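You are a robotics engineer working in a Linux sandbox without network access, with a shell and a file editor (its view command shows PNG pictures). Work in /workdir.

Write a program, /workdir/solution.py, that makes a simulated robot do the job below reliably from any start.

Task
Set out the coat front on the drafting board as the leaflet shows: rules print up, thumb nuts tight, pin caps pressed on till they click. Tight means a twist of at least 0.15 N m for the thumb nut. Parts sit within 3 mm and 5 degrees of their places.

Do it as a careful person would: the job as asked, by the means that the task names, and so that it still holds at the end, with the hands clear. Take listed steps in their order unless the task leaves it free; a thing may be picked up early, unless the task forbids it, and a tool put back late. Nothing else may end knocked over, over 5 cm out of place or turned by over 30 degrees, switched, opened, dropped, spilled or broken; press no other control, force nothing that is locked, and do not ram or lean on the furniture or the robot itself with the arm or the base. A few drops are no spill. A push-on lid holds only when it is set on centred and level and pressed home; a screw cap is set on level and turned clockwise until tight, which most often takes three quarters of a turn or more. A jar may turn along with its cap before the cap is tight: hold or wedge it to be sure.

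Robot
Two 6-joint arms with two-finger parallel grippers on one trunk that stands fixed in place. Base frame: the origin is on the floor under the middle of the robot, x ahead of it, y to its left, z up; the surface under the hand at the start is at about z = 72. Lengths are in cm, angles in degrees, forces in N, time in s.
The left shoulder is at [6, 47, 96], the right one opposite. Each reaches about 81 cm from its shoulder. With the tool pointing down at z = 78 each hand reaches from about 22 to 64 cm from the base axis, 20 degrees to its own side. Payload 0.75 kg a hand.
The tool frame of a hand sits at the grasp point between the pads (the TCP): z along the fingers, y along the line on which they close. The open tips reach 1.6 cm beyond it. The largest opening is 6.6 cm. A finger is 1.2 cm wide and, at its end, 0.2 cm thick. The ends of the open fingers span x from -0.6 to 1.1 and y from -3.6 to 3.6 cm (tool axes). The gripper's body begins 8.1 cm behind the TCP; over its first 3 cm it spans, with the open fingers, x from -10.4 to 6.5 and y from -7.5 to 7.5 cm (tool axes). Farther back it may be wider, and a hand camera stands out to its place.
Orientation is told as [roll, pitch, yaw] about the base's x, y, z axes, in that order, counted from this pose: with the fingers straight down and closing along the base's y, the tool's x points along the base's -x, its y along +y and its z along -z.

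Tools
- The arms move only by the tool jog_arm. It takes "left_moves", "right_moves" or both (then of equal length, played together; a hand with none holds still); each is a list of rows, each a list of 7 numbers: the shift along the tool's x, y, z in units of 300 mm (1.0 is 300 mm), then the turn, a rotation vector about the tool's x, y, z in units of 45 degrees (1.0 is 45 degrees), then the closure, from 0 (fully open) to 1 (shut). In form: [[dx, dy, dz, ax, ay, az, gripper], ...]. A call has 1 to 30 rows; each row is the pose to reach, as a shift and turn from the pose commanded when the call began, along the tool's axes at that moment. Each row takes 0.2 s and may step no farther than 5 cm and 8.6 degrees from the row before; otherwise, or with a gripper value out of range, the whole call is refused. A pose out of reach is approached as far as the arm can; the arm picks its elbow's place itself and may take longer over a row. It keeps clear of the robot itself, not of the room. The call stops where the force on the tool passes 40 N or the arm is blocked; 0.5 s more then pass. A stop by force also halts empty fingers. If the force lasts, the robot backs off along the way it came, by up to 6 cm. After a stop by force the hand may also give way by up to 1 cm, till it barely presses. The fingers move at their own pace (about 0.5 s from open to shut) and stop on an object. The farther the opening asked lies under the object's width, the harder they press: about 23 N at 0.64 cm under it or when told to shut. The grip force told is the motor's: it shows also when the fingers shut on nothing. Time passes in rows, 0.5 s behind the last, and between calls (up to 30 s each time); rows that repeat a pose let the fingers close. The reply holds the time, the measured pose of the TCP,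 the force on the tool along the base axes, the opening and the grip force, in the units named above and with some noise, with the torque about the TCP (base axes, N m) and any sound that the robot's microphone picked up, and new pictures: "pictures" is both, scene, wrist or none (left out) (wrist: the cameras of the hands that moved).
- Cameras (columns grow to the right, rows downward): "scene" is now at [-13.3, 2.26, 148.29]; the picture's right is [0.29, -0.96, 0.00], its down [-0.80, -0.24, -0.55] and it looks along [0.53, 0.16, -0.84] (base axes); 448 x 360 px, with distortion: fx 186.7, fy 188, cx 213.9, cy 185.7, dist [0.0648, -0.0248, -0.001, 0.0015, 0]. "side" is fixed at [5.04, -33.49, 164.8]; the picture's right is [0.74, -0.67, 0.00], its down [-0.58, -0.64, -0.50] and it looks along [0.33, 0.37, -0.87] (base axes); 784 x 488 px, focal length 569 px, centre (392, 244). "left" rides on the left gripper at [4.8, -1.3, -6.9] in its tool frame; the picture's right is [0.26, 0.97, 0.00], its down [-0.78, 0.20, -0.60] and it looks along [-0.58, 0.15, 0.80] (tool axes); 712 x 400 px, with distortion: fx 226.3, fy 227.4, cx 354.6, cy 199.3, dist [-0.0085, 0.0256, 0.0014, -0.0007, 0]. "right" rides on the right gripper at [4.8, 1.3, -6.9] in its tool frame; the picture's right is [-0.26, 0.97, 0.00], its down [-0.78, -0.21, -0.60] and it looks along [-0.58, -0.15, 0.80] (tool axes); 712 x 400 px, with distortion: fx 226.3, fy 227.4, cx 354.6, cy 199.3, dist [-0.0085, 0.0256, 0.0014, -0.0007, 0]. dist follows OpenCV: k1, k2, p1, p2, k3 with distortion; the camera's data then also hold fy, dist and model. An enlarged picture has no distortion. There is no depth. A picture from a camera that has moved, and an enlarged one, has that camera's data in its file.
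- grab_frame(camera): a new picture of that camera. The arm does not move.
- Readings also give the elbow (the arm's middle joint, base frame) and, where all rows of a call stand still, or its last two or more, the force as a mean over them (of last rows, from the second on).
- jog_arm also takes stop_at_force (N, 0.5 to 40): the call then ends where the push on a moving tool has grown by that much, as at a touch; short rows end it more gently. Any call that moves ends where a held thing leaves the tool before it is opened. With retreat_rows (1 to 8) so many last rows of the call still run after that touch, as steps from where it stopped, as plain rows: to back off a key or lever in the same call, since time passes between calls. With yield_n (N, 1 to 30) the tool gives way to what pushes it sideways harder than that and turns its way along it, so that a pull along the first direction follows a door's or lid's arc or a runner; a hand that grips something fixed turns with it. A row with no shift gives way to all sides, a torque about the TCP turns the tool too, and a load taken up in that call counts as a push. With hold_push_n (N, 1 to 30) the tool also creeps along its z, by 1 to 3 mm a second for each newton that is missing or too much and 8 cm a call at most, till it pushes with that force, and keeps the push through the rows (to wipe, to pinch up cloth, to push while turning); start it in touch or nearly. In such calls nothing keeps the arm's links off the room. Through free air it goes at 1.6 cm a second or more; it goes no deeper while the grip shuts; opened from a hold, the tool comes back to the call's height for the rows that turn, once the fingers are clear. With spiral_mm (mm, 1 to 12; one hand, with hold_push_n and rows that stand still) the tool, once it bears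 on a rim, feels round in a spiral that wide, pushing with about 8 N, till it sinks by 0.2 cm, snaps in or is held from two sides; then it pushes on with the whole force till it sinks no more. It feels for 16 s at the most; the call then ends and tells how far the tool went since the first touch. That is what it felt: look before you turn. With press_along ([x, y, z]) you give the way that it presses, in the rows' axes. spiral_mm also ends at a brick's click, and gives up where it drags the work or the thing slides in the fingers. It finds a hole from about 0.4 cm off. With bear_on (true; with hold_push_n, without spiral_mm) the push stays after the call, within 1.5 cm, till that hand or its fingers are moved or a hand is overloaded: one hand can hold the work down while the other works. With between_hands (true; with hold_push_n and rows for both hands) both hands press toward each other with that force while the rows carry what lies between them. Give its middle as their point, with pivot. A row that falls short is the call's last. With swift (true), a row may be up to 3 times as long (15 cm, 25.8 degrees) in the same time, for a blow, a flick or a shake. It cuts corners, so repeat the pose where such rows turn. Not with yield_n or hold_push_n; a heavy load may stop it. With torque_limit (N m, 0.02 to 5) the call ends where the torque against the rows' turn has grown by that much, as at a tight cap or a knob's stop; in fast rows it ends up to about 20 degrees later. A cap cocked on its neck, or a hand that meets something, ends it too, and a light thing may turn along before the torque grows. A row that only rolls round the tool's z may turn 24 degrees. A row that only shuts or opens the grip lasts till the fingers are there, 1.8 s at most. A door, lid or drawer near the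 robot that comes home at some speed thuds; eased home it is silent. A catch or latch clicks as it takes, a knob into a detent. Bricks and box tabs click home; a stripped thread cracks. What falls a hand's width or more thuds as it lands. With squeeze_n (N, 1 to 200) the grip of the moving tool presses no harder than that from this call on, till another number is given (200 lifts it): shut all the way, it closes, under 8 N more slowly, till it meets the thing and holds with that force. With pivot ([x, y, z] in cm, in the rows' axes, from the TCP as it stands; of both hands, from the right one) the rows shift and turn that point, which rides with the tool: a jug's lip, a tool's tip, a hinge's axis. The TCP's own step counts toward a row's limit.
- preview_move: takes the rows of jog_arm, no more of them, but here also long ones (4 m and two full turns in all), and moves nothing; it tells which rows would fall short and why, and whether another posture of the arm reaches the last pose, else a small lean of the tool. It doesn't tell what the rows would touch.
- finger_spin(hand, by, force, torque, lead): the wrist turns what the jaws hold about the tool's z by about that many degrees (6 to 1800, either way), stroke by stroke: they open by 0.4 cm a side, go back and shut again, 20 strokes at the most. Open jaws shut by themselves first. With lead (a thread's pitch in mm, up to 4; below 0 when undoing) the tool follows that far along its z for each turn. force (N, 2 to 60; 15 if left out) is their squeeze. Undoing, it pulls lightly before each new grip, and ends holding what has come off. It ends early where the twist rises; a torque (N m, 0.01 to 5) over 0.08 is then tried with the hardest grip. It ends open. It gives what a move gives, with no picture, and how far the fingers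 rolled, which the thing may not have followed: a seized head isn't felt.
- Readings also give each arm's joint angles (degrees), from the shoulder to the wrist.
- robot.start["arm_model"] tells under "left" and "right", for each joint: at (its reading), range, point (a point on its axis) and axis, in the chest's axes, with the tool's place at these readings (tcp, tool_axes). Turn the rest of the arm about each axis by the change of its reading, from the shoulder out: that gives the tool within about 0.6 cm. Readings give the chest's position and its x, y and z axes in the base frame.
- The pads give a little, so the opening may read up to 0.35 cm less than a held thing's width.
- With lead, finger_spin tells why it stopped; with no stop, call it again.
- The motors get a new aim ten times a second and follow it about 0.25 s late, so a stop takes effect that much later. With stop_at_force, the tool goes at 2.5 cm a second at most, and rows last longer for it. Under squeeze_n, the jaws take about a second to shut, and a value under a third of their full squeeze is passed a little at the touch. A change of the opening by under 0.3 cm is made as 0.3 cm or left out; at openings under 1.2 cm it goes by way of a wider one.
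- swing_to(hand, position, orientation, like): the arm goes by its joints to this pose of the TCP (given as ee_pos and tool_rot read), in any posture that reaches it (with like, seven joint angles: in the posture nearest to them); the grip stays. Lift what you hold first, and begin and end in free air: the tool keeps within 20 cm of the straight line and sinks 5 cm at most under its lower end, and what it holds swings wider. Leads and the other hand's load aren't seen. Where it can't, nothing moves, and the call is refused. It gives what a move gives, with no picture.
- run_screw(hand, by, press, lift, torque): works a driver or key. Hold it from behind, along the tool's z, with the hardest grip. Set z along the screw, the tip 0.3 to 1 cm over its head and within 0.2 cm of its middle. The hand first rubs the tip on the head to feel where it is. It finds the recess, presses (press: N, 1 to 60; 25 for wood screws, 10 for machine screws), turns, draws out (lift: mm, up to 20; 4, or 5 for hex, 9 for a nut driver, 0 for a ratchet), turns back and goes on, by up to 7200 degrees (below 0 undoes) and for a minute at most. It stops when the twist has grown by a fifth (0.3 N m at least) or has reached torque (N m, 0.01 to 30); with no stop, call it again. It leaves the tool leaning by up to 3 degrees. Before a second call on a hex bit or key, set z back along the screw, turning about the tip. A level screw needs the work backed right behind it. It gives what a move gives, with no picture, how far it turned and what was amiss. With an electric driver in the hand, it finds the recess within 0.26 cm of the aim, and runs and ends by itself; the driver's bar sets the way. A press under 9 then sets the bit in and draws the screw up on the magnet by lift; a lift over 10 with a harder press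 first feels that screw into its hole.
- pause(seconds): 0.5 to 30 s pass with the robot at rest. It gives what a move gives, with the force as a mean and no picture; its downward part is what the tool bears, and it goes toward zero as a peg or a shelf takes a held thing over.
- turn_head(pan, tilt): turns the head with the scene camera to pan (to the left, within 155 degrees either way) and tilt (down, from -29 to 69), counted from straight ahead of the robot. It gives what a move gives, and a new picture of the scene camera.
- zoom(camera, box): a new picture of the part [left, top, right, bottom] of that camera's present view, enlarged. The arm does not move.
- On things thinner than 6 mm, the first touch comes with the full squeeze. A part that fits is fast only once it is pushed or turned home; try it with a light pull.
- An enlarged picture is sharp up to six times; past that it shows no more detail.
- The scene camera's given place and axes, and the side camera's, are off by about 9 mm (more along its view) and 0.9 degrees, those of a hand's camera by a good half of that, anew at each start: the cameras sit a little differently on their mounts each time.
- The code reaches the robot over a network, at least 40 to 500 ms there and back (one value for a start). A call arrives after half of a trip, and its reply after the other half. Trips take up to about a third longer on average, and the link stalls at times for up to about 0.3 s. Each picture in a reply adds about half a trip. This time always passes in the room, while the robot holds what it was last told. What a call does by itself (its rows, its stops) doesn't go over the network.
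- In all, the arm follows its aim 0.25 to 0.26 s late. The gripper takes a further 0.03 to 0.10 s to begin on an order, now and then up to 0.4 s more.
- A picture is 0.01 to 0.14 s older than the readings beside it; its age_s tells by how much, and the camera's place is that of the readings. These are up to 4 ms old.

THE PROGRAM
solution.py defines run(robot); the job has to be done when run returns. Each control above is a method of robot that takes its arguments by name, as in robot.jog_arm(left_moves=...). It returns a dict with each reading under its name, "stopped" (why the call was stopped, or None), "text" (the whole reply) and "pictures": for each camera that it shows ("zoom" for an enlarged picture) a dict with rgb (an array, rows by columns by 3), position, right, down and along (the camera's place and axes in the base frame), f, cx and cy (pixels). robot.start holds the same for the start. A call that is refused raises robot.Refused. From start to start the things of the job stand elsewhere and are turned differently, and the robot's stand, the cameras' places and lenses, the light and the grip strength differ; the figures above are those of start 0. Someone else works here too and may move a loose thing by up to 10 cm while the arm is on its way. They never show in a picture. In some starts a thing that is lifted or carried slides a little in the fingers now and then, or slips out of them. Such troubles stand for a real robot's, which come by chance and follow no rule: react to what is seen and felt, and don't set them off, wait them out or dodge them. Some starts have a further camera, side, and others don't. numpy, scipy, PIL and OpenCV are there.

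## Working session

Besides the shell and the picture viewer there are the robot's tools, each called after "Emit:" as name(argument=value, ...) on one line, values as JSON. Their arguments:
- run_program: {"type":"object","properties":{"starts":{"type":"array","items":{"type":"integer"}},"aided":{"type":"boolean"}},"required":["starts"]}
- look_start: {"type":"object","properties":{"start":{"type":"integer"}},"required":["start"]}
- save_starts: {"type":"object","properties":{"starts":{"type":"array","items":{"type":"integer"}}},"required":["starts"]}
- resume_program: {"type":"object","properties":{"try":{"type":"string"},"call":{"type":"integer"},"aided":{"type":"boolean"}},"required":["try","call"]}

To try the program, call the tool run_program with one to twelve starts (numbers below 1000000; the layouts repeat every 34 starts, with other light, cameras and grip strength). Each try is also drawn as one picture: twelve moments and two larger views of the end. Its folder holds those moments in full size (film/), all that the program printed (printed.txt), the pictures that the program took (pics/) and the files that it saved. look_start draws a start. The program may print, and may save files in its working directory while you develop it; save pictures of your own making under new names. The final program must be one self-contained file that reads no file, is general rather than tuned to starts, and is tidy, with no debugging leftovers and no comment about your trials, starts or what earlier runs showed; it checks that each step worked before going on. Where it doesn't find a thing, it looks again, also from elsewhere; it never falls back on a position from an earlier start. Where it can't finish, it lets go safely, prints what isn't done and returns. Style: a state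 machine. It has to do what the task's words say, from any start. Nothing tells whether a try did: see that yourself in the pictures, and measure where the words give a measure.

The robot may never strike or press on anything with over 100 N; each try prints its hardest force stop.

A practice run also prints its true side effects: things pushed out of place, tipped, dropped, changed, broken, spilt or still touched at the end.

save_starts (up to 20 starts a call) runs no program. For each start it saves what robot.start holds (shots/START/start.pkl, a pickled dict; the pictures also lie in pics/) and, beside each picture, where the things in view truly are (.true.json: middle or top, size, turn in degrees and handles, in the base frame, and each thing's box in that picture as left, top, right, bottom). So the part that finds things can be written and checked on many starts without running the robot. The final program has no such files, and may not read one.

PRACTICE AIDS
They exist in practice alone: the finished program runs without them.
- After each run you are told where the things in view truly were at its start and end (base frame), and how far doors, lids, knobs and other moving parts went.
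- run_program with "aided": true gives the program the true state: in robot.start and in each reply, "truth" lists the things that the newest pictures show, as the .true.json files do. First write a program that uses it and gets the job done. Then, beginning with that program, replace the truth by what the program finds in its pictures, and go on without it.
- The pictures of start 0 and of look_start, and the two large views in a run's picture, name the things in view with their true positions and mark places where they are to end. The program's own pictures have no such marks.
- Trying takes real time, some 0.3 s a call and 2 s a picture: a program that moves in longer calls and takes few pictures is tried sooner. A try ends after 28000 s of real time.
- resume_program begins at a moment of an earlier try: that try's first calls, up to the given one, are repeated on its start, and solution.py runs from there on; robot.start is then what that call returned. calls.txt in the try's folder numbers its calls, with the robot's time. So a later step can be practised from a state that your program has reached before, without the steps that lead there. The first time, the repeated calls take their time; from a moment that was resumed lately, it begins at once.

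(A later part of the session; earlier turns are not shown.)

```bash
cd /workdir && sed -n 275,295p src/80_job.py && cat src/60_scene.py && cat src/45_setup.py
```

```text
# ----------------------------------------------------------------------------
# The job as a state machine: each state does one step, checks it, and names the next state
# ----------------------------------------------------------------------------

State = Enum('State', 'PREPARE CHOOSE SEARCH LOCATE PLAN PICK CARRY SET_DOWN INSERT CHECK RUN_DOWN TIGHTEN PRESS '
                      'RECOVER FINISH REPORT END')
PATIENCE = 16  # setbacks at one place before giving up


class Job:
    def __init__(self, robot):
        self.robot, self.things = robot, []
        self.board = Board(self.things)
        self.hands = Hands(robot, self.board)
        self.places, self.place, self.thing, self.move = [], None, None, None
        self.misses, self.lost_at = [], None
        self.setbacks, self.mishaps_in_a_row = Counter(), 0
        self.state = State.PREPARE



# ----------------------------------------------------------------------------
# The scene: where the parts are, where they belong, and what stands in the way
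# ----------------------------------------------------------------------------

STAND = (18.0, 84.0)  # x and z of the front edge of the robot's own stand


class Thing:
    """A part that has been seen; place is set once it has been put there."""

    def __init__(self, shape, T, quality=1.0):
        self.shape, self.T, self.quality, self.place = shape, T, quality, None

    @property
    def middle(self):
        return self.shape.middle_of(self.T)

    def covers(self, point, margin):
        return np.linalg.norm(apply(self.T, self.shape.surface[::3])[:, :2] - point[:2], axis=1).min() < margin


class Place:
    """Where a part belongs, how far above that it first meets its pins or its hole, and below which height it is caught."""

    def __init__(self, board, shape, x, y, z, yaw=0.0):
        self.board, self.shape, self.on_board = board, shape, flat(x, y, z, yaw)
        self.move, self.snug, self.done = None, False, False
        holes = apply(self.on_board, shape.holes)[:, :2]
        tips = [height for pin, height in PINS.items() if np.linalg.norm(holes - pin, axis=1).min() < 0.1]
        self.entry = max(tips, default=0) - z
        self.caught = {NUT: 0.72, CAP: 0.55}.get(shape, min(tips, default=0) - z - 0.45)

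    @property
    def T(self):
        return self.board.T @ self.on_board

    @property
    def poses(self):
        return [self.T] + [self.T @ flat(0, 0, 0, np.pi)] * (isinstance(self.shape, Plate) and self.shape.reversible)

    def holds(self, T):
        """Whether a part with this pose is at the place, or only needs fastening."""
        misses = [apply(T, self.shape.holes) - apply(home, self.shape.holes) for home in self.poses]
        highest = self.caught if self.shape in (NUT, CAP) else 0.4
        return T[2, 2] > 0.95 and any(np.abs(miss[:, :2]).max() < 0.25 and miss[:, 2].max() < highest for miss in misses)


def leaflet(board):
    """The places of all parts in the leaflet's order; within a step, the one farthest away comes first."""
    lapel = np.array([[WAIST, FRONT], [TOP, -0.4]])
    steps = [[(LONG, 0.5, y, 0) for y in (SIDE, FRONT)],
             [(CHEST_RULE, CHEST, 0, 0.5, np.pi / 2), (TOP_RULE, TOP, 0, 0.5, np.pi / 2)],
             [(POCKET_RULE, POCKET, 0, 0.5, np.pi / 2), (WAIST_RULE, WAIST, 0, 0.5, np.pi / 2)],
             [(LAPEL, *lapel.mean(0), 1.0, heading(lapel[1] - lapel[0]))],
             [(ARMHOLE, (CHEST + TOP) / 2, SIDE, 1.0)],
             [(NUT, *pin, PINS[pin] - 0.8) for pin in STUDS],
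             [(CAP, *pin, PINS[pin] - 0.8) for pin in PINS if pin not in STUDS],
             [(PEG, *hole, -PEG.base) for hole in BUTTONHOLES]]
    return [place for step in steps for place in sorted((Place(board, *entry) for entry in step), key=lambda p: -p.T[0, 3])]


def at_rest(shape, T):
    """A fitted pose with a slight lean, which is mere noise, taken out."""
    axis = T[:3, 2]
    if abs(axis[2]) < np.cos((3 if isinstance(shape, Plate) else 12) * DEG):
        return T
    R = turn(np.cross(axis, np.sign(axis[2]) * UP)) @ T[:3, :3]
    return pose(R, shape.middle_of(T) - R @ shape.middle)


class Terrain:
    """How high things stand, on a grid: exactly, and widened by a narrow and a wide margin."""
    CELL, CORNER, SIZE = 0.2, np.array([0.0, -75.0]), (450, 800)

    def __init__(self, board, without=None):
        self.exact = np.full(self.SIZE, TABLE_Z, np.float32)
        corners = board.corners()
        cv2.fillPoly(self.exact, [self.cells(corners)[:, ::-1].copy()], BOARD_Z)
        clouds = [apply(thing.T, thing.shape.surface) for thing in board.things if thing is not without]
        clouds += [apply(board.T, grid([-0.2, 0, 0.2], [-0.2, 0, 0.2], [height]) + (*pin, 0)) for pin, height in PINS.items()]
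        for cloud in clouds:
            np.maximum.at(self.exact, tuple(self.cells(cloud).T), cloud[:, 2])
        x, y = (self.CORNER[k] + np.indices(self.SIZE)[k] * self.CELL for k in (0, 1))
        behind = (x - corners[:, 0].max() - 7.5) * (np.abs(y - board.T[1, 3]) < 24)
        self.exact = np.maximum(self.exact, TABLE_Z + np.minimum(2 * behind, 36), dtype=np.float32)  # the leaflet
        self.narrow, self.wide = self.widened(0.4), self.widened(1.4)
        self.roomy = np.maximum(self.wide, BOARD_Z)
        known = np.zeros(self.SIZE, np.uint8)
        cv2.fillConvexPoly(known, cv2.convexHull(self.cells(np.vstack(clouds + [corners]))[:, ::-1].copy()), 1)
        beyond = cv2.distanceTransform(1 - known, cv2.DIST_L2, 3) * self.CELL
        self.unknown = np.maximum(self.roomy, TABLE_Z + np.minimum(1.5 * (beyond - 4), 12))
        self.unknown[x < STAND[0] + 2.5] = STAND[1]

    def cells(self, points):
        return np.clip(np.rint((points[..., :2] - self.CORNER) / self.CELL).astype(np.int32), 0, np.int32(self.SIZE) - 1)

    def widened(self, margin):
        size = 2 * round(margin / self.CELL) + 1
        return cv2.dilate(self.exact, cv2.getStructuringElement(cv2.MORPH_ELLIPSE, (size, size)))

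    def heights(self, layer, points):
        cells = self.cells(points)
        return layer[cells[..., 0], cells[..., 1]]

    def gap(self, layer, points):
        """How far each set of points keeps above a layer."""
        return (points[..., 2] - self.heights(layer, points)).min(-1)


def comfortable(q, span, longest, shoulder_limit=68.5):
    """Whether postures keep away from the joints' ends and from the singular ones."""
    return ((span < longest) & (np.abs(q[..., 0]) < 150 * DEG) & (q[..., 1] > -70 * DEG) & (q[..., 1] < shoulder_limit * DEG)
            & (q[..., 2] < 160 * DEG) & (np.abs(q[..., 3]) < 120 * DEG) & (q[..., 4] > 14 * DEG)
            & (q[..., 4] < 120 * DEG) & (np.abs(q[..., 5]) < 168 * DEG))


def find_board(robot, board):
    """Finds the board with the head camera; the world frame is then tied to this pose."""
    for pan, tilt in ((10, 52), (-20, 50), (35, 50), (5, 38)):
        wide = View(robot.turn_head(pan=pan, tilt=tilt)['pictures']['scene'])
        size = np.array(wide.rgb.shape[1::-1])
        for y in (14, -14, 42):
            centre = np.array([46.0, y, BOARD_Z])
            corner = np.clip(wide.project(centre) - size / 5, 0, size * 0.6)
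            box = np.r_[corner, corner + size * 0.4].astype(int).tolist()
            view = View(robot.zoom(camera='scene', box=box)['pictures']['zoom'])
            for guess in board.guesses(view, centre, 42)[:4]:
                fit = fit_edges(view, board, guess, stiffness(1, 1), (8, 4, 2))
                log('board', fit.seen, fit.agreeing, fit.T[:3, 3], heading(fit.T[:2, 0]) / DEG)  #D
                if fit.agreeing > 230 and fit.share > 0.55:
                    board.T = flat(*fit.T[:2, 3], BOARD_Z, heading(fit.T[:2, 0]))
                    return True
    return False


def viewpoints(arm, mount, count):
    """Widely differing, safe tool poses from which the hand camera sees the board."""
    random, board, n = np.random.default_rng(0), arm.board.T, 6000
    ys = sorted([board[1, 3] - 6 * arm.side, 46 * arm.side if arm.side > 0 else -30])
    places = random.uniform([26, ys[0], 82], [board[0, 3] + 4, ys[1], 102], (n, 3))
    angles = random.uniform([-180, -20, -20], [180, 45, 20], (n, 3)) * DEG
    T = poses(tool_down(angles[:, 0], angles[:, 1]) @ rot(0, angles[:, 2]), places)
    q, span = inverse(arm.shoulder, T)
    good = comfortable(q, span, 57.5) & (np.abs(q[:, 3]) < 60 * DEG) & (q[:, 4] > 25 * DEG)
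    T, q = T[good], q[good]
    body = carry(T, np.vstack([finger_points(FULL_OPENING)[::3], BODY]))
    rear = arm.board.corners()[:, 0].max()
    good = ((body[..., 2] > 81) & (body[..., 0] < rear - 2) & ((body[..., 0] > 23) | (body[..., 2] > 90))).all(1)
    marks = apply(board, grid(np.linspace(-15, 15, 5), np.linspace(-10, 10, 4), [0]))
    cameras = T @ mount
    seen = np.einsum('nji,nmj->nmi', cameras[:, :3, :3], marks - cameras[:, None, :3, 3])
    x, y = (seen[..., k] / np.maximum(seen[..., 2], 0.01) for k in (0, 1))
    in_sight = ((np.abs(x) < 1.25) & (y > -0.83) & ((y < -0.1) | ((np.abs(x) < 0.35) & (y < 0.6)))).mean(1)
    sight_line = cameras[:, :3, 3] - board[:3, 3]
    distance = np.linalg.norm(sight_line, axis=1)
    good &= (in_sight > 0.65) & (sight_line[:, 2] > 0.55 * distance) & (distance < 46)
    T, q = T[good], q[good] * [2, 2, 1.5, 1, 1, 0.6]
    chosen = [np.argmin((distance - 30 * in_sight)[good])]
    while len(chosen) < min(count, len(T)):
        chosen.append(np.linalg.norm(q[:, None] - q[chosen], axis=2).min(1).argmax())
    tour = chosen[:1]
    while len(tour) < len(chosen):
        tour.append(min(set(chosen) - set(tour), key=lambda k: np.abs(q[k] - q[tour[-1]]).max()))
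    return T[tour]


def calibrate(arm):
    """Shows the board to the hand camera from many postures; False if too few views fit."""
    random = np.random.default_rng(0)
    for T in viewpoints(arm, arm.snapshot().mount, 14):
        arm.move(T, pictures='wrist')
        view = arm.snapshot()
        doubt = 1 / (1 + len(arm.calibration.sightings))
        for attempt in range(25):
            jolt = np.zeros(6) if attempt == 0 else random.normal(size=6) * [2, 2, 1, 0.03, 0.03, 0.05] * doubt ** 0.5
            reaches = (28, 14, 7, 3, 2) if doubt > 0.2 or attempt else (10, 5, 3, 2)
            fit = fit_edges(view, arm.board, nudged(arm.board.T, jolt), stiffness(1, 2), reaches)
            if fit.agreeing > 120 and fit.share > 0.7:
                arm.calibration.learn(view, fit, arm.board.T)
                break
        if attempt: log(keep(view, 'cal_' + arm.name, fit), arm.name, 'cal', attempt, fit.seen, fit.agreeing)  #D
    log(arm.name, 'x', arm.calibration.x[:6] / DEG, tw(arm.calibration.x[6:12]), tw(arm.calibration.x[12:]), '\n', arm.slack.x.T / DEG)  #D
    return len(arm.calibration.sightings) >= 7
```

```bash
cd /workdir && cat src/40_arm.py
```

```text
# ----------------------------------------------------------------------------
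# One arm: calibration against the board, and motion that allows for joint friction
# ----------------------------------------------------------------------------

FULL_OPENING = 6.6
WRIST_SPAN = 60.2
JOINT_RANGE = np.array([[-174, -103, 18, -174, -104, -174], [174, 69.8, 177, 174, 125, 174]]) * DEG
JOINT_STIFFNESS = np.array([34000, 34000, 34000, 6000, 6000, 6000])  # N cm for each radian


class Mishap(Exception):
    """Something went wrong on the way: the hand met an obstacle or lost what it held."""


class Resistance(Mishap):
    """A turn has met the torque that it was to stop at."""


class Calibration:
    """Joint offsets, camera mount and base offset of one arm, from its pictures of the board."""
    SPREAD = np.r_[np.full(6, 2.5 * DEG), np.full(3, 0.5), np.full(3, 0.6 * DEG),
                   1.5, 1.5, 1.0, 0.4 * DEG, 0.4 * DEG, 2 * DEG]
    MISFIT = np.linalg.inv(stiffness(0.04, 0.1))

    def __init__(self, shoulder):
        self.shoulder = shoulder
        self.x = np.zeros(18)
        self.sightings = []
        self.local = None

    def base(self):
        return nudged(flat(*self.shoulder), self.x[12:]) @ flat(*-self.shoulder)

    def modelled(self, q):
        return self.base() @ forward(self.shoulder, q + self.x[:6])[0]

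    def leftover(self, T):
        """What the last picture showed beyond the model; it fades with the distance from there."""
        if self.local is None:
            return np.zeros(6)
        where, twist = self.local
        apart = twist_between(where, T)
        return twist * np.exp(-(apart[:3] @ apart[:3]) / 12 ** 2 - (apart[3:] @ apart[3:]) / 0.5 ** 2)

    def tool(self, q):
        T = self.modelled(q)
        return nudged(T, self.leftover(T))

    def postures(self, T):
        """Joint readings and wrist spans for many tool poses."""
        q, span = inverse(self.shoulder, inv(self.base()) @ T)
        return q - self.x[:6], span

    def joints(self, T):
        """The joint readings at which the tool truly has the pose T, or comes nearest to it."""
        return np.clip(self.postures(nudged(T, -self.leftover(T)))[0], *JOINT_RANGE)

    def camera(self, tool, mount):
        return tool @ mount @ nudged(np.eye(4), self.x[6:12])

    def compare(self, sighting):
        """How far a sighting puts the board off, the derivative of that, and its uncertainty."""
        q, mount, seen, covariance, board = sighting
        base, origin = self.base(), board[:3, 3]
        tool, points, axes = forward(self.shoulder, q + self.x[:6])
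        tool, points, axes = base @ tool, apply(base, points), axes @ base[:3, :3].T
        camera = self.camera(tool, mount)
        J = np.hstack([np.vstack([np.cross(axes, origin - points).T, axes.T]),
                       twists_about(camera[:3, 3], camera[:3, :3], origin),
                       twists_about(self.shoulder, np.eye(3), origin)])
        lever = twists_about(tool[:3, 3], np.eye(3), origin)
        weight = np.linalg.inv(covariance + lever @ self.MISFIT @ lever.T)
        return twist_between(camera @ seen, board), J, weight, lever

    def learn(self, view, fit, board):
        covariance = np.linalg.inv(fit.information + stiffness(20, 60))
        sighting = (view.q, view.mount, inv(view.camera) @ fit.T, covariance, board)
        self.sightings = self.sightings[:14] + self.sightings[14:][-40:] + [sighting]
        for _ in range(3 if len(self.sightings) < 14 else 1):
            A, b = np.diag(self.SPREAD ** -2), -self.x / self.SPREAD ** 2
            for each in self.sightings:
                miss, J, weight, _ = self.compare(each)
                trust = 1 if len(self.sightings) < 4 else 1 / (1 + miss @ weight @ miss / 30)
                A += trust * J.T @ weight @ J
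                b += trust * J.T @ weight @ miss
            self.x = self.x + np.linalg.solve(A, b)
        miss, _, weight, lever = self.compare(sighting)
        self.local = self.modelled(view.q), self.MISFIT @ lever.T @ weight @ miss


class Slack:
    """How far each joint's command must lead it: its sag under gravity, and friction against its motion."""

    def __init__(self):
        self.x = np.array([[0, 0, -1.3, 0.3], [0, -1.2, -1.3, 0.7], [0, -0.3, 0, 0.45],
                           [0, 0, 0, 0.15], [0, -0.3, 0, 0.15], [0, 0, 0, 0.25]])[:, [0, 1, 3]] * DEG
        self.P = np.tile(np.diag(np.array([0.05, 0.3, 0.15]) * DEG) ** 2, (6, 1, 1))

    def terms(self, shoulder, q, sense):
        tool, points, axes = forward(shoulder, q)
        masses = [(points[2], 1.0, 2), (points[3], 1.0, 3), ((points[3] + tool[:3, 3]) / 2, 1.6, 5)]
        load = sum(weight * (np.arange(6) < carried_by) * np.einsum('ij,ij->i', axes, np.cross(at - points, -UP))
                   for at, weight, carried_by in masses)
        return np.c_[np.ones(6), load / [1, 150, 60, 16, 16, 1], sense]

    def lead(self, terms):
        return (self.x * terms).sum(1)

    def learn(self, terms, lead, joints):
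        for j in np.flatnonzero(joints):
            self.P[j, 0, 0] += (0.05 * DEG) ** 2
            spread = self.P[j] @ terms[j]
            gain = spread / (terms[j] @ spread + (0.1 * DEG) ** 2)
            self.x[j] += gain * (lead[j] - self.x[j] @ terms[j])
            self.P[j] -= np.outer(gain, spread)

    def forget(self):
        self.x[:, 0] = 0
        self.P[:, 0, :] = self.P[:, :, 0] = 0
        self.P[:, 0, 0] = (self.x[:, 2] + 0.1 * DEG) ** 2


class Arm:
    """Moves one hand to true poses, and takes pictures with it."""

    def __init__(self, robot, name, board):
        self.robot, self.name, self.board = robot, name, board
        self.side = 1 if name == 'left' else -1
        self.shoulder = np.array([6.0, 47.0 * self.side, 96.0])
        self.calibration, self.slack = Calibration(self.shoulder), Slack()
        self.closure, self.clicked = 0.0, False
        self.load = self.hold = self.mount = None
        self.read(robot.start)
        self.lose_command()

    def read(self, reply):
        self.reply = reply
        roll, pitch, yaw = np.array(reply[self.name + '_tool_rot']) * DEG
        self.told = pose(rot(2, yaw) @ rot(1, pitch) @ rot(0, roll) @ DOWNWARD, reply[self.name + '_ee_pos'])
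        q = np.array(reply[self.name + '_joint angles'])[[0, 1, 3, 4, 5, 6]] * DEG
        q[[0, 3, 5]] *= -self.side
        exact = inverse(self.shoulder, self.told, np.copysign(1, q[4]))[0]
        self.q = exact if np.abs(exact - q).max() < 0.6 * DEG else q
        self.opening = reply[self.name + '_opening']
        self.force = np.array(reply[self.name + '_contact_force'])

    def call(self, control, **arguments):
        self.read(getattr(self.robot, control)(**arguments))
        self.clicked |= any(word in str(self.reply.get('heard')) for word in ('snap', 'click'))
        return self.reply

    def lose_command(self):
        """After the robot has set the command itself, it is estimated anew from the readings."""
        self.slack.forget()
        self.command = self.q + self.slack.lead(self.slack.terms(self.shoulder, self.q, np.zeros(6)))

    @property
    def tool(self):
        return self.calibration.tool(self.q)

    @property
    def held(self):
        """The pose of the part in the hand."""
        return self.tool @ inv(self.hold)

    def set_opening(self, opening):
        self.closure = float(np.clip(1 - opening / FULL_OPENING, 0, 1))

    def grip(self, opening):
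        self.set_opening(opening)
        self.wait(2)

    def play(self, commands, **options):
        """Sends joint commands as rows of jog_arm."""
        commands = self.within_limits([np.clip(q, *JOINT_RANGE) for q in commands])
        while commands:
            start = inv(forward(self.shoulder, self.command)[0])
            steps = [start @ forward(self.shoulder, q)[0] for q in commands[:30]]
            rows = [np.r_[T[:3, 3] / 30, rotvec(T[:3, :3]) / (45 * DEG), self.closure].tolist() for T in steps]
            reply = self.call('jog_arm', **{self.name + '_moves': rows}, **(options if len(commands) <= 30 else {}))
            self.command, commands = commands[:30][-1], commands[30:]
            if reply['stopped'] or 'out of reach' in reply['text']:
                self.lose_command()
                raise (Resistance if 'torque' in str(reply['stopped']) else Mishap)(reply['stopped'] or 'a pose was out of reach')
        if self.load and self.opening < self.load.shape.width - 1.0:
            raise Mishap('the part has left the hand')

    def route(self, start, goal, pace):
        """Joint angles along a straight line of the TCP, one for each row, easing out at the end."""
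        A, B = forward(self.shoulder, start)[0], forward(self.shoulder, goal)[0]
        way = twist_between(A, B)
        length = max(np.linalg.norm(way[:3]) / pace, np.linalg.norm(way[3:]) / (6.5 * DEG),
                     np.abs(goal - start)[[0, 3, 4, 5]].sum() / (7.5 * DEG))
        if length <= 0.35:
            return [goal]
        count = int(np.ceil(length + 1.2))
        steps = np.minimum(1, np.minimum(np.arange(count) * 0.5 + 0.6, np.arange(count)[::-1] * 0.5 + 0.25))
        path = []
        for share in np.cumsum(steps)[:-1] / steps.sum():
            between = start + share * (goal - start)
            T = forward(self.shoulder, between)[0]
            T[:3, 3] = A[:3, 3] + share * way[:3]
            wrist = T[:3, 3] - HAND * T[:3, 2] - self.shoulder
            T[:3, 3] -= wrist * max(0, 1 - WRIST_SPAN / np.linalg.norm(wrist))
            q = inverse(self.shoulder, T, np.copysign(1, between[4]))[0]
            path.append(between + wrap(q - between))
        return path + [goal]

    def move(self, *goals, pace=4.0, **options):
        """Goes through the true tool poses given; pace is in cm for each row."""
        path = [self.q]
        for goal in goals:
            path += self.route(path[-1], self.calibration.joints(goal), pace)
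        self.follow(path[1:], **options)

    def follow(self, path, touching=False, dwell=0, **options):
        """Goes through joint angles, one set for each row; in free air it learns the slack from the outcome."""
        lead, commands, before = self.command - self.q, [], self.q
        for previous, q in zip([before] + path, path):
            moving = np.abs(q - previous) > 0.025 * DEG
            terms = self.slack.terms(self.shoulder, q, np.sign(q - previous))
            lead = np.where(moving, self.slack.lead(terms), lead)
            commands.append(q + lead)
        self.play(commands + commands[-1:] * dwell, **options)
        if not touching:
            self.slack.learn(terms, self.command - self.q, moving)
        trace_move(self, before, path[-1], terms, moving, not touching)  #D

    def push_down(self, point, newtons):
        """Strains the joints so that a point of the tool bears so much harder straight down."""
        _, points, axes = forward(self.shoulder, self.q + self.calibration.x[:6])
        strain = np.einsum('ij,ij->i', axes, np.cross(point - points, -UP)) * newtons / JOINT_STIFFNESS
        self.play([self.command + share * strain for share in (0.5, 1, 1)])

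    def within_limits(self, commands):
        """Halves the steps that are too long for one row."""
        result, waiting = [self.command], commands[::-1]
        while waiting:
            way = twist_between(forward(self.shoulder, result[-1])[0], forward(self.shoulder, waiting[-1])[0])
            if np.linalg.norm(way[:3]) < 4.7 and np.linalg.norm(way[3:]) < 8 * DEG:
                result.append(waiting.pop())
            else:
                waiting.append((result[-1] + waiting[-1]) / 2)
        return result[1:]

    def settle(self, goal, cm=0.08, degrees=0.6, tries=6):
        """Corrects the pose until the readings agree with the goal."""
        for _ in range(tries):
            miss = twist_between(self.tool, goal)
            if np.linalg.norm(miss[:3]) < cm and np.linalg.norm(miss[3:]) < degrees * DEG:
                return True
            self.move(goal, pace=1.0)
        return False

    def wait(self, rows=1, **options):
        self.play([self.command] * rows, **options)

    def swing(self, T):
        """Goes by the joints to a pose as the robot reads it; this also makes the command known."""
        R = T[:3, :3] @ DOWNWARD
        angles = np.array([np.arctan2(R[2, 1], R[2, 2]), -np.arcsin(R[2, 0]), np.arctan2(R[1, 0], R[0, 0])])
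        q = inverse(self.shoulder, T)[0]
        like = np.insert(q * [-self.side, 1, 1, -self.side, 1, -self.side], 2, 0)
        self.call('swing_to', hand=self.name, position=T[:3, 3].tolist(),
                  orientation=(angles / DEG).tolist(), like=(like / DEG).tolist())
        self.slack.forget()
        self.command = q

    def place_view(self, view):
        view.tool = self.calibration.tool(view.q)
        view.camera = self.calibration.camera(view.tool, view.mount)
        if self.load:
            self.load.T = view.tool @ inv(self.hold)

    def snapshot(self):
        """The hand camera's view, from the last reply if that has one."""
        if self.name not in self.reply.get('pictures', {}):
            self.wait(pictures='wrist')
        view = View(self.reply.pop('pictures')[self.name])
        view.q, view.opening = self.q, self.opening
        view.mount = self.mount = inv(forward(self.shoulder, self.q)[0]) @ view.told
        self.place_view(view)
        return view

    def enlarge(self, view, point, radius):
        """An enlarged picture of what lies within radius of a point; the hand has not moved since view."""
        half = np.clip(radius * view.focal[0] / max(apply(inv(view.camera), point)[2], 3), 34, 150) * np.array([1.78, 1])
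        corner = np.clip(view.project(point) - half, 0, np.array(view.rgb.shape[1::-1]) - 2 * half)
        box = np.r_[corner, corner + 2 * half].astype(int).tolist()
        close = View(self.robot.zoom(camera=self.name, box=box)['pictures']['zoom'])
        drift = view.camera @ inv(view.told) @ close.told @ inv(view.camera)
        close.camera, close.tool, close.opening = drift @ view.camera, drift @ view.tool, view.opening
        return close

    def look(self):
        """A view whose camera pose is corrected by the board, if enough of that is in sight."""
        view = self.snapshot()
        fit = self.board.follow(view)
        if fit.agreeing > 40 and fit.share > 0.55:
            self.calibration.learn(view, fit, self.board.T)
            self.place_view(view)
        view.board_fit = fit  #D
        return view
```

```bash
cd /workdir && sed -n 258,276p src/80_job.py && cat src/50_parts.py
```

```text
        arm, T = easiest(self.arms, Terrain(self.board, without=cap), lambda arm: (T, whim), finger_points(0), self.arm, shoulder_limit=67.5)
        if arm is None:
            return
        arm.set_opening(0)
        self.travel(arm, raised(T, 1.0), dwell=1, pictures='wrist')
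        arm.look()
        arm.settle(raised(T, 0.4), 0.1, 1.0)
        arm.move(raised(T, -0.1), pace=1.0, touching=True)
        resting = arm.command
        log('  press', arm.name, 'tilt', lean(T), tw(twist_between(T, arm.tool)), arm.force)  #D
        for newtons in (10, 6, 4, 4, 3, 3, 3, 3, 3, 3):
            arm.push_down(top, newtons)
            log('   push', newtons, tw(twist_between(T, arm.tool)), arm.force, arm.clicked)  #D
            if self.clicked or np.linalg.norm(arm.force) > 35 or arm.tool[2, 3] < T[2, 3] - 0.9:
                break
        arm.play([(arm.command + resting) / 2, resting])
        arm.move(raised(arm.tool, 2.0), pace=1.5, touching=True)




# ----------------------------------------------------------------------------
# What the parts look like. A part's frame: middle of its underside, z up
# ----------------------------------------------------------------------------

SPINS = np.arange(0, -360, -10) * DEG  # clockwise, as a nut is screwed on


class Shape:
    """An edge model with a colour: log red and log blue over green, which sheen pales and glare may whiten."""
    OUTLINE, CREASE, HOLE, BARE = range(4)

    def __init__(self, name, chroma, palest, levels=(0, 9), glare=0.0):
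        self.name, self.chroma = name, np.array(chroma, np.float32)
        self.palest, self.levels, self.glare = palest, levels, glare

    def likeness(self, logs, slack=1.0):
        chroma, level = logs[..., ::2] - logs[..., 1:2], logs.mean(-1)
        share = np.clip(chroma @ self.chroma / (self.chroma @ self.chroma + 1e-9), self.palest, 1.5)
        off = ((chroma - share[..., None] * self.chroma) ** 2).sum(-1) + (level - np.clip(level, *self.levels)) ** 2
        spread = slack * (0.09 + 0.07 * share * np.linalg.norm(self.chroma))
        like = np.exp(-0.5 * off / spread ** 2) * np.minimum(0.3 + share, 1) ** 2
        return like if slack == 1 else np.maximum(like, self.glare * np.clip((logs.min(-1) - 4.95) / 0.35, 0, 1))

    def tint(self, view, points):
        """How like the colour the picture is at those of the points that it shows."""
        points = points[view.shows(points)]
        if not len(points):
            return 0.0
        return float(self.likeness(view.sample(view.log, view.project(points)[None]), 1.7).mean())

    def image(self, view):
        return view.log

    def score(self, profiles, at, kinds, scale):
        logs = cv2.blur(profiles, (3, 1))
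        level, like = np.exp(logs), self.likeness(logs, 2.3)
        bright = level.mean(-1)
        step = np.linalg.norm(level[:, at - 2] - level[:, at + 2], axis=-1)
        inside, outside = np.maximum(like[:, at - 4], like[:, at - 7]), like[:, at + 5]
        member = np.clip(inside * 3, 0.4, 1)
        darker = np.clip(3 * (1 - bright[:, at + 3] / bright[:, at - 3]), 0, 1)
        gate = np.choose(kinds[:, None], [member * np.clip(1.3 - outside / (inside + 0.02), 0.2, 1),
                                          member * 0.6, member * (0.3 + 0.7 * darker), np.full(inside.shape, 0.5)])
        contrast = step / (np.maximum(bright[:, at - 4], bright[:, at + 4]) + 20)
        return step, np.clip((contrast - 0.04) / 0.2, 0, 1) * gate

    def fit(self, view, T, prior, reaches, anchor=None):
        fit = fit_edges(view, self, T, prior, reaches, anchor)
        fit.merit = self.merit(view, fit) if fit.seen else 0.0
        fit.inputs = (self.name, T, prior, reaches, anchor, fit.T, fit.merit)  #D
        return fit

    def best_fit(self, view, T, prior, starts=8, reaches=(6, 3, 2)):
        """The best of several fits begun around T, as far off as the prior allows."""
        random = np.random.default_rng(0)
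        best = self.fit(view, T, prior, reaches)
        for jolt in random.multivariate_normal(np.zeros(6), np.linalg.inv(prior), starts):
            if best.merit < 0.9:
                best = max(best, self.fit(view, nudged(T, jolt), prior, reaches, T))
        return best

    def middle_of(self, T):
        return apply(T, self.middle)

    def doubt(self, T, level, height, degrees):
        """Information matrix of a resting part's pose that is known to within so many cm and degrees."""
        lever = twists_about(self.middle_of(T), T[:3, :3], T[:3, 3])
        lever[:3, :3] = np.eye(3)
        spread = np.r_[level, level, height, np.minimum(self.looseness * degrees, 15) * DEG]
        return np.linalg.inv(lever * spread ** 2 @ lever.T)


class Plate(Shape):
    """A flat rule with holes."""
    height = 0.5
    leeway = 0.25  # how much too high the fingers may take it

    def __init__(self, name, outline, spine, width, holes, *colour):
        super().__init__(name, *colour)
        self.outline, self.spine, self.width = outline, np.array(spine), width
        self.holes = np.c_[holes, np.zeros((len(holes), 2))]
        self.rim = polyline(outline, 0.3, True)
        self.bores = np.vstack([polyline(circle(hole[:2], 0.355, 12, 0, -2 * np.pi), 1, True) for hole in self.holes])
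        self.radius = np.linalg.norm(outline, axis=1).max()
        cells = grid(np.arange(-15, 15, 0.13), np.arange(-5, 2, 0.13), [self.height])
        depth = np.array([cv2.pointPolygonTest(np.float32(outline), (x, y), True) for x, y, _ in cells])
        self.surface, self.inner = cells[depth > 0], cells[depth > 0.25][::11]
        self.middle = self.surface.mean(0) - UP * self.height / 2
        self.hull = self.rim[::4, :3]
        self.straight = len(outline) == 4
        self.reversible = self.straight and abs(sum(holes)) < 0.1
        self.looseness = np.array([0.05 if self.straight else 0.4, 0.6, 1])
        self.holds, self.hold_costs = self.grasps()

    def grasps(self):
        """Tool poses, in the part's frame, that pinch it edge to edge, and what speaks against each."""
        at, flip, tilt = grid(np.arange(len(self.spine)), [0, 180], np.arange(-50, 51, 5)).T
        yaw = heading(np.gradient(self.spine, axis=0).T)[at] + flip * DEG
        R = tool_down(yaw, tilt * DEG)
        tips = np.c_[self.spine[at], FINGER[-1, 1] * np.abs(np.sin(tilt * DEG)) - 0.05]
        unseen = ((tips[:, None] - self.hull) * rot(2, yaw)[:, None, :, 0]).sum(2).max(1) - 5.5
        offset = np.linalg.norm(tips[:, :2] - self.middle[:2], axis=1)
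        return poses(R, tips - R @ [PAD, 0, TIP])[:, None], (offset / 6) ** 2 + np.maximum(unseen, 0) / 8

    def edges(self, view, T):
        top, bottom = (view.project(apply(T, self.rim[:, :3] + z * UP)) for z in (self.height, 0))
        facing = ((apply(inv(T), view.camera[:3, 3]) - self.rim[:, :3]) * self.rim[:, 6:]).sum(1) > 0
        run = view.project(apply(T, self.rim[:, :3] + 0.01 * self.rim[:, 3:6])) - bottom
        depth = np.abs(((top - bottom) * run[:, ::-1]) @ [1, -1]) / (np.linalg.norm(run, axis=1) + 1e-9)
        deep = facing & (depth > 3)
        groups = [(self.rim[~facing], 1, self.OUTLINE), (self.rim[facing & ~deep], 0.5, self.OUTLINE),
                  (self.rim[deep], 0, self.OUTLINE), (self.rim[deep], 1, self.CREASE), (self.bores, 1, self.HOLE)]
        return visible(view, T, [(rows + np.r_[0, 0, share * self.height, np.zeros(6)], kind) for rows, share, kind in groups])

    def merit(self, view, fit):
        """From 0 to 1: how well outline, holes and colour bear the fit out."""
        outline, holes = (fit.agrees[fit.kinds == kind] for kind in (self.OUTLINE, self.HOLE))
        fit.in_sight = len(outline) / len(self.rim)
        fit.parts = outline.sum() / (len(outline) + 2), holes.sum() / (len(holes) + 1), self.tint(view, apply(fit.T, self.inner))  #D
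        return (outline.sum() / (len(outline) + 2) * min(1.0, 0.4 + 0.85 * hole_share(fit))
                * min(1.0, 0.3 + 1.3 * self.tint(view, apply(fit.T, self.inner))))

    def paint(self, mask, view, T):
        for z in (0, self.height):
            fill(mask, view.project(apply(T, self.rim[:, :3] + z * UP)))

    def guesses(self, view, centre, half):
        """Poses within half of centre at which the colour matches the outline; best first."""
        scale, size = 3, int(3 * self.radius + 6)
        plan, points = likeness_plan(self, view, centre + self.height * UP, half + size / scale, scale)
        found = []
        for yaw in np.arange(0, 180 if self.straight else 360, 4) * DEG if (plan > 0.3).sum() > 30 else ():
            drawing = np.zeros((2 * size + 1, 2 * size + 1), np.float32)
            fill(drawing, (self.outline @ rot(2, yaw)[:2, :2].T * scale)[:, ::-1] + size)
            around = cv2.dilate(drawing, np.ones((5, 5))) - drawing
            match = cv2.matchTemplate(plan, drawing / drawing.sum() - 0.8 * around / around.sum(), cv2.TM_CCORR)
            found += [(value, yaw, points[row + size, column + size]) for value, row, column in peaks(match, 2, 5)]
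        result = []
        for value, yaw, point in sorted(found, key=lambda entry: -entry[0]):
            if value > 0.06 and len(result) < 4 and all(np.linalg.norm(point - T[:3, 3]) > 2.5 for T in result):
                result.append(flat(*point[:2], centre[2], yaw))
        return result

    def detect(self, view, centre, half):
        """Fits of the part within half of centre, which is at the height of what it lies on."""
        fits = []
        for guess in self.guesses(view, centre, half):
            fit = self.fit(view, guess, self.doubt(guess, 1.5, 0.8, 6), (10, 5, 3, 2))
            if self.straight and fit.merit > 0.12:
                fit = self.slid(view, fit)
            fits.append(fit)
        return fits

    def slid(self, view, fit):
        """The best fit of a straight rule that is slid along itself, or turned end for end."""
        steps = np.arange(-6, 6.1, 0.15)
        ring = np.c_[circle((0, 0), 0.6, 8), np.full(8, self.height)]
        end = np.abs(self.outline[0, 0])
        marks = [(hole + self.height * UP, hole + ring) for hole in self.holes]
        marks += [([side * (end + 0.45), 0, self.height], [[side * (end - 0.3), 0, self.height]]) for side in (-1, 1)]
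        for T in [fit.T] + [fit.T @ flat(0, 0, 0, np.pi)] * (not self.reversible):
            contrast = np.zeros(len(steps))
            for bare, coloured in marks:
                points = apply(T, np.vstack([bare, coloured]) + steps[:, None, None] * [1, 0, 0])
                like = self.likeness(logs := view.sample(view.log, view.project(points)), 1.7)
                apart = np.minimum(np.abs(logs[:, 1:] - logs[:, :1]).max(2), 0.4)
                contrast += (like[:, 1:] * apart).mean(1) * view.shows(points[:, 0])
            for step in steps[np.argmax(contrast)], 0:
                fit = max(fit, self.fit(view, T @ flat(step, 0, 0), self.doubt(T, 0.5, 0.8, 3), (6, 3, 2)),
                          key=lambda each: each.merit + hole_share(each))
        return fit


class Round(Shape):
    """A turned part: a coloured body and what sticks out below it, each given by its profile of (radius, z)."""
    looseness = np.array([1, 1, 15])

    def __init__(self, name, profiles, sides, top, bottom, *colour):
        super().__init__(name, *colour)
        self.sides = sides
        self.pieces = [np.vstack([np.c_[circle((0, 0), r, sides), np.full(sides, z)] for r, z in profile]) for profile in profiles]
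        self.radius, self.base, self.height = self.pieces[0][:, 0].max(), profiles[0][0][1], profiles[0][-1][1]
        self.width, self.middle, self.holes = 2 * self.radius, UP * (self.base + self.height) / 2, np.zeros((1, 3))
        self.leeway = 0.7 * (self.height - self.base) / 2
        self.faces = [[(polyline(circle((0, 0), abs(r), sides)[::int(np.sign(r))], 0.14, True) + np.r_[z * UP, np.zeros(6)],
                        self.CREASE if r > 0 else self.HOLE) for r in radii] for radii, z in ((top, self.height), (bottom, 0))]
        cells = grid(*[np.arange(-1.3, 1.31, 0.13)] * 2, np.linspace(0, self.height, 21))
        bounds = np.array([point for profile in profiles[::-1] for point in profile]).T
        self.surface = cells[np.hypot(*cells.T[:2]) <= np.interp(cells[:, 2], bounds[1], bounds[0])]
        self.inner = self.middle + grid(*[[-0.45, 0, 0.45]] * 2, [-0.2, 0.2]) * self.radius
        self.hull = np.vstack(self.pieces)[::sides // 4]
        R = tool_down(SPINS, np.arange(-180, 180, 5)[:, None] * DEG)
        self.holds, self.hold_costs = poses(R, self.middle - R @ [PAD, 0, TIP - 0.35]), np.zeros(len(R))

    def hulls(self, view, T):
        for piece in self.pieces:
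            pixels = view.project(apply(T, piece)).astype(np.float32)
            order = cv2.convexHull(pixels, returnPoints=False).ravel()
            yield piece[order], pixels[order]

    def edges(self, view, T):
        hulls, groups = list(self.hulls(view, T)), []
        eye = apply(inv(T), view.camera[:3, 3])[2]
        in_front = 0 if eye > self.base else len(hulls) - 1

        def depth_in(hull, rows):
            return np.array([cv2.pointPolygonTest(hull[1], tuple(u), True) for u in view.project(apply(T, rows[:, :3]))])

        for k, (corners, _) in enumerate(hulls):
            steps = np.roll(corners, -1, 0) - corners
            ends = np.cumsum(np.linalg.norm(steps, axis=1))
            marks = np.arange(0.07, ends[-1], 0.14)
            at = np.searchsorted(ends, marks)
            along = steps[at] / np.linalg.norm(steps[at], axis=1, keepdims=True)
            points = corners[at] + steps[at] - along * (ends[at] - marks)[:, None]
            rows = np.c_[points, along, points - corners.mean(0)]
            if k != in_front:
                rows = rows[depth_in(hulls[in_front], rows) < -1.5]
            groups.append((rows, self.BARE if k else self.OUTLINE))
        if not -1 < eye < self.height + 1:
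            groups += [(rows[depth_in(hulls[0], rows) > 3], kind) for rows, kind in self.faces[int(eye < 0)]]
        return visible(view, T, groups)

    def merit(self, view, fit):
        """From 0 to 1: how well outline, other edges and colour bear the fit out."""
        outline, others = fit.agrees[fit.kinds == self.OUTLINE], fit.agrees[fit.kinds != self.OUTLINE]
        fit.in_sight = view.shows(apply(fit.T, self.hull)).mean()
        fit.parts = outline.sum() / (len(outline) + 2), (others.sum() + 3) / (len(others) + 4), self.tint(view, apply(fit.T, self.inner))  #D
        return (outline.sum() / (len(outline) + 2) * min(1.0, 0.6 + 0.5 * (others.sum() + 3) / (len(others) + 4))
                * min(1.0, 0.35 + 1.5 * self.tint(view, apply(fit.T, self.inner))))

    def paint(self, mask, view, T):
        for _, pixels in self.hulls(view, T):
            fill(mask, pixels)

    def spots(self, view, centre, half):
        """Middles of round patches of the colour within half of centre; best first."""
        scale = 5
        plan, points = likeness_plan(self, view, centre + self.middle, half, scale)
        blob = cv2.GaussianBlur(plan, (0, 0), 0.55 * self.radius * scale) - cv2.GaussianBlur(plan, (0, 0), 1.5 * self.radius * scale)
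        return [points[row, column] for value, row, column in peaks(blob, 12, int(1.6 * self.radius * scale)) if value > 0.07]

    def attitudes(self, view, middle, reaches, spread=0.8):
        """Fits of the part around a middle: upright, upside down and lying in every direction."""
        turns = [np.eye(3), rot(0, np.pi)] + [rot(2, yaw) @ rot(1, np.pi / 2) for yaw in np.arange(12) * 30 * DEG]
        for k, R in enumerate(turns):
            T = pose(R, middle - R @ self.middle)
            yield self.fit(view, T, self.doubt(T, spread, spread, 2 if k < 2 else 12), reaches)

    def flipped(self, T):
        return T @ pose(rot(0, np.pi), 2 * self.middle)

    def support(self, fit):
        """Ranks rival attitudes: edges beyond the outline count for one, and none reaches below the table."""
        others = fit.agrees[fit.kinds != self.OUTLINE]
        sunk = max(0, TABLE_Z - 0.5 - apply(fit.T, self.hull)[:, 2].min())
        return fit.merit + 0.1 * np.tanh((2.5 * others.sum() - 1.5 * len(others)) / 20) + 0.02 * fit.T[2, 2] - 0.2 * sunk

    def detect(self, view, centre, half):
        """Fits of the part within half of centre, which is at the height of what it lies on."""
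        fits = []
        for spot in self.spots(view, centre, half):
            tried = []
            for fit in self.attitudes(view, spot, (5, 3, 2)):
                tried.append(fit)
                if not 0.25 < tried[0].merit < 0.8:
                    break
            fits.append(max(tried, key=self.support))
        return fits


def hole_share(fit):
    holes = fit.agrees[fit.kinds == Shape.HOLE]
    return holes.sum() / (len(holes) + 1)


def visible(view, T, groups):
    """Edge points in sight as fit_edges takes them, from groups of (rows, kind)."""
    rows = np.vstack([group for group, _ in groups])
    kinds = np.concatenate([np.full(len(group), kind) for group, kind in groups])
    seen = view.shows(apply(T, rows[:, :3]), 0.08)
    return rows[seen, :3], rows[seen, 3:6], rows[seen, 6:], kinds[seen]


def fill(mask, pixels):
    cv2.fillPoly(mask, [np.round(np.clip(pixels, -3000, 3000) * 16).astype(np.int32)], 1, shift=4)


def peaks(image, count, apart):
    image = image.copy()
    for _ in range(count):
        row, column = np.unravel_index(image.argmax(), image.shape)
        yield image[row, column], row, column
        cv2.circle(image, (int(column), int(row)), apart, -1, -1)


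def likeness_plan(shape, view, centre, half, scale):
    """Seen from above, how like the shape's colour each point is; 0 where it is out of sight."""
    logs, points = view.plan(view.log, centre, half, scale)
    coarse = points[::3, ::3]
    seen = view.shows(coarse.reshape(-1, 3), 0.3).reshape(coarse.shape[:2]).astype(np.float32)
    return (shape.likeness(logs) * cv2.resize(seen, logs.shape[:2])).astype(np.float32), points


def armhole(*colour):
    t = np.linspace(0, 1, 60)[:, None]
    spine = (1 - t) ** 3 * [-5.7, 0] + 3 * t * (1 - t) * ((1 - t) * [-2.17, -6.9] + t * [2.73, -1.15]) + t ** 3 * [5.7, 0]
    mask = np.zeros((700, 1600), np.uint8)
    for centre, radius in [(point, 0.7) for point in spine] + [(spine[0], 1.05), (spine[-1], 1.05)]:
        cv2.circle(mask, tuple(np.round((centre + [8, 5]) * 100).astype(int).tolist()), round(radius * 100), 1, -1)
    contour = cv2.findContours(mask, cv2.RETR_EXTERNAL, cv2.CHAIN_APPROX_NONE)[0][0]
    outline = cv2.approxPolyDP(contour, 1.6, True)[::-1, 0] / 100 - [8, 5]
    return Plate('armhole template', outline, spine[10:51:4], 1.4, [-5.7, 5.7], *colour)


def rule(name, length, holes, *colour):
    spine = [(x, 0) for x in np.linspace(-0.44, 0.44, 15) * length]
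    return Plate(name, rectangle((0, 0), length, 2.0), spine, 2.0, holes, *colour)


LONG = rule('long rule', 28.8, [-13, -7.6, 1.6, 13], (0.59, -0.70), 0.65)
TOP_RULE = rule('top rule', 16.2, [-6.5, -0.4, 6.5], (0, 0), 1, (5.2, 9))
CHEST_RULE = rule('chest rule', 16.2, [-6.5, 6.5], (0.85, -0.11), 0.4)
WAIST_RULE = rule('waist rule', 16.2, [-6.5, 6.5], (-0.42, 0.36), 0.4)
POCKET_RULE = rule('pocket rule', 16.2, [-6.5, 6.5], (0.09, -0.85), 0.3)
LAPEL = rule('lapel rule', 23.9, [-10.74, 10.74], (-0.6, -0.48), 0.6)
ARMHOLE = armhole((0.36, 0.62), 0.25)
NUT = Round('thumb nut', [[(1.3, 0.5), (1.3, 1.5)], [(0.6, 0), (0.6, 0.5)]], 12, [1.3, -0.33], [-0.33], (0.27, -1.15), 0.5, (0, 9), 0.6)
CAP = Round('pin cap', [[(0.8, 0), (0.8, 1.5), (0.773, 1.6), (0.7, 1.673), (0.6, 1.7)]], 32, [], [-0.33], (0.06, -0.07), 1, (3.0, 4.75))
PEG = Round('button peg', [[(0.8, 1.2), (0.8, 2.75), (0.767, 2.875), (0.675, 2.967), (0.55, 3.0)],
                           [(0.26, 0), (0.4, 0.1), (0.4, 1.2)]], 32, [], [], (0.45, 0.2), 0.22)
```

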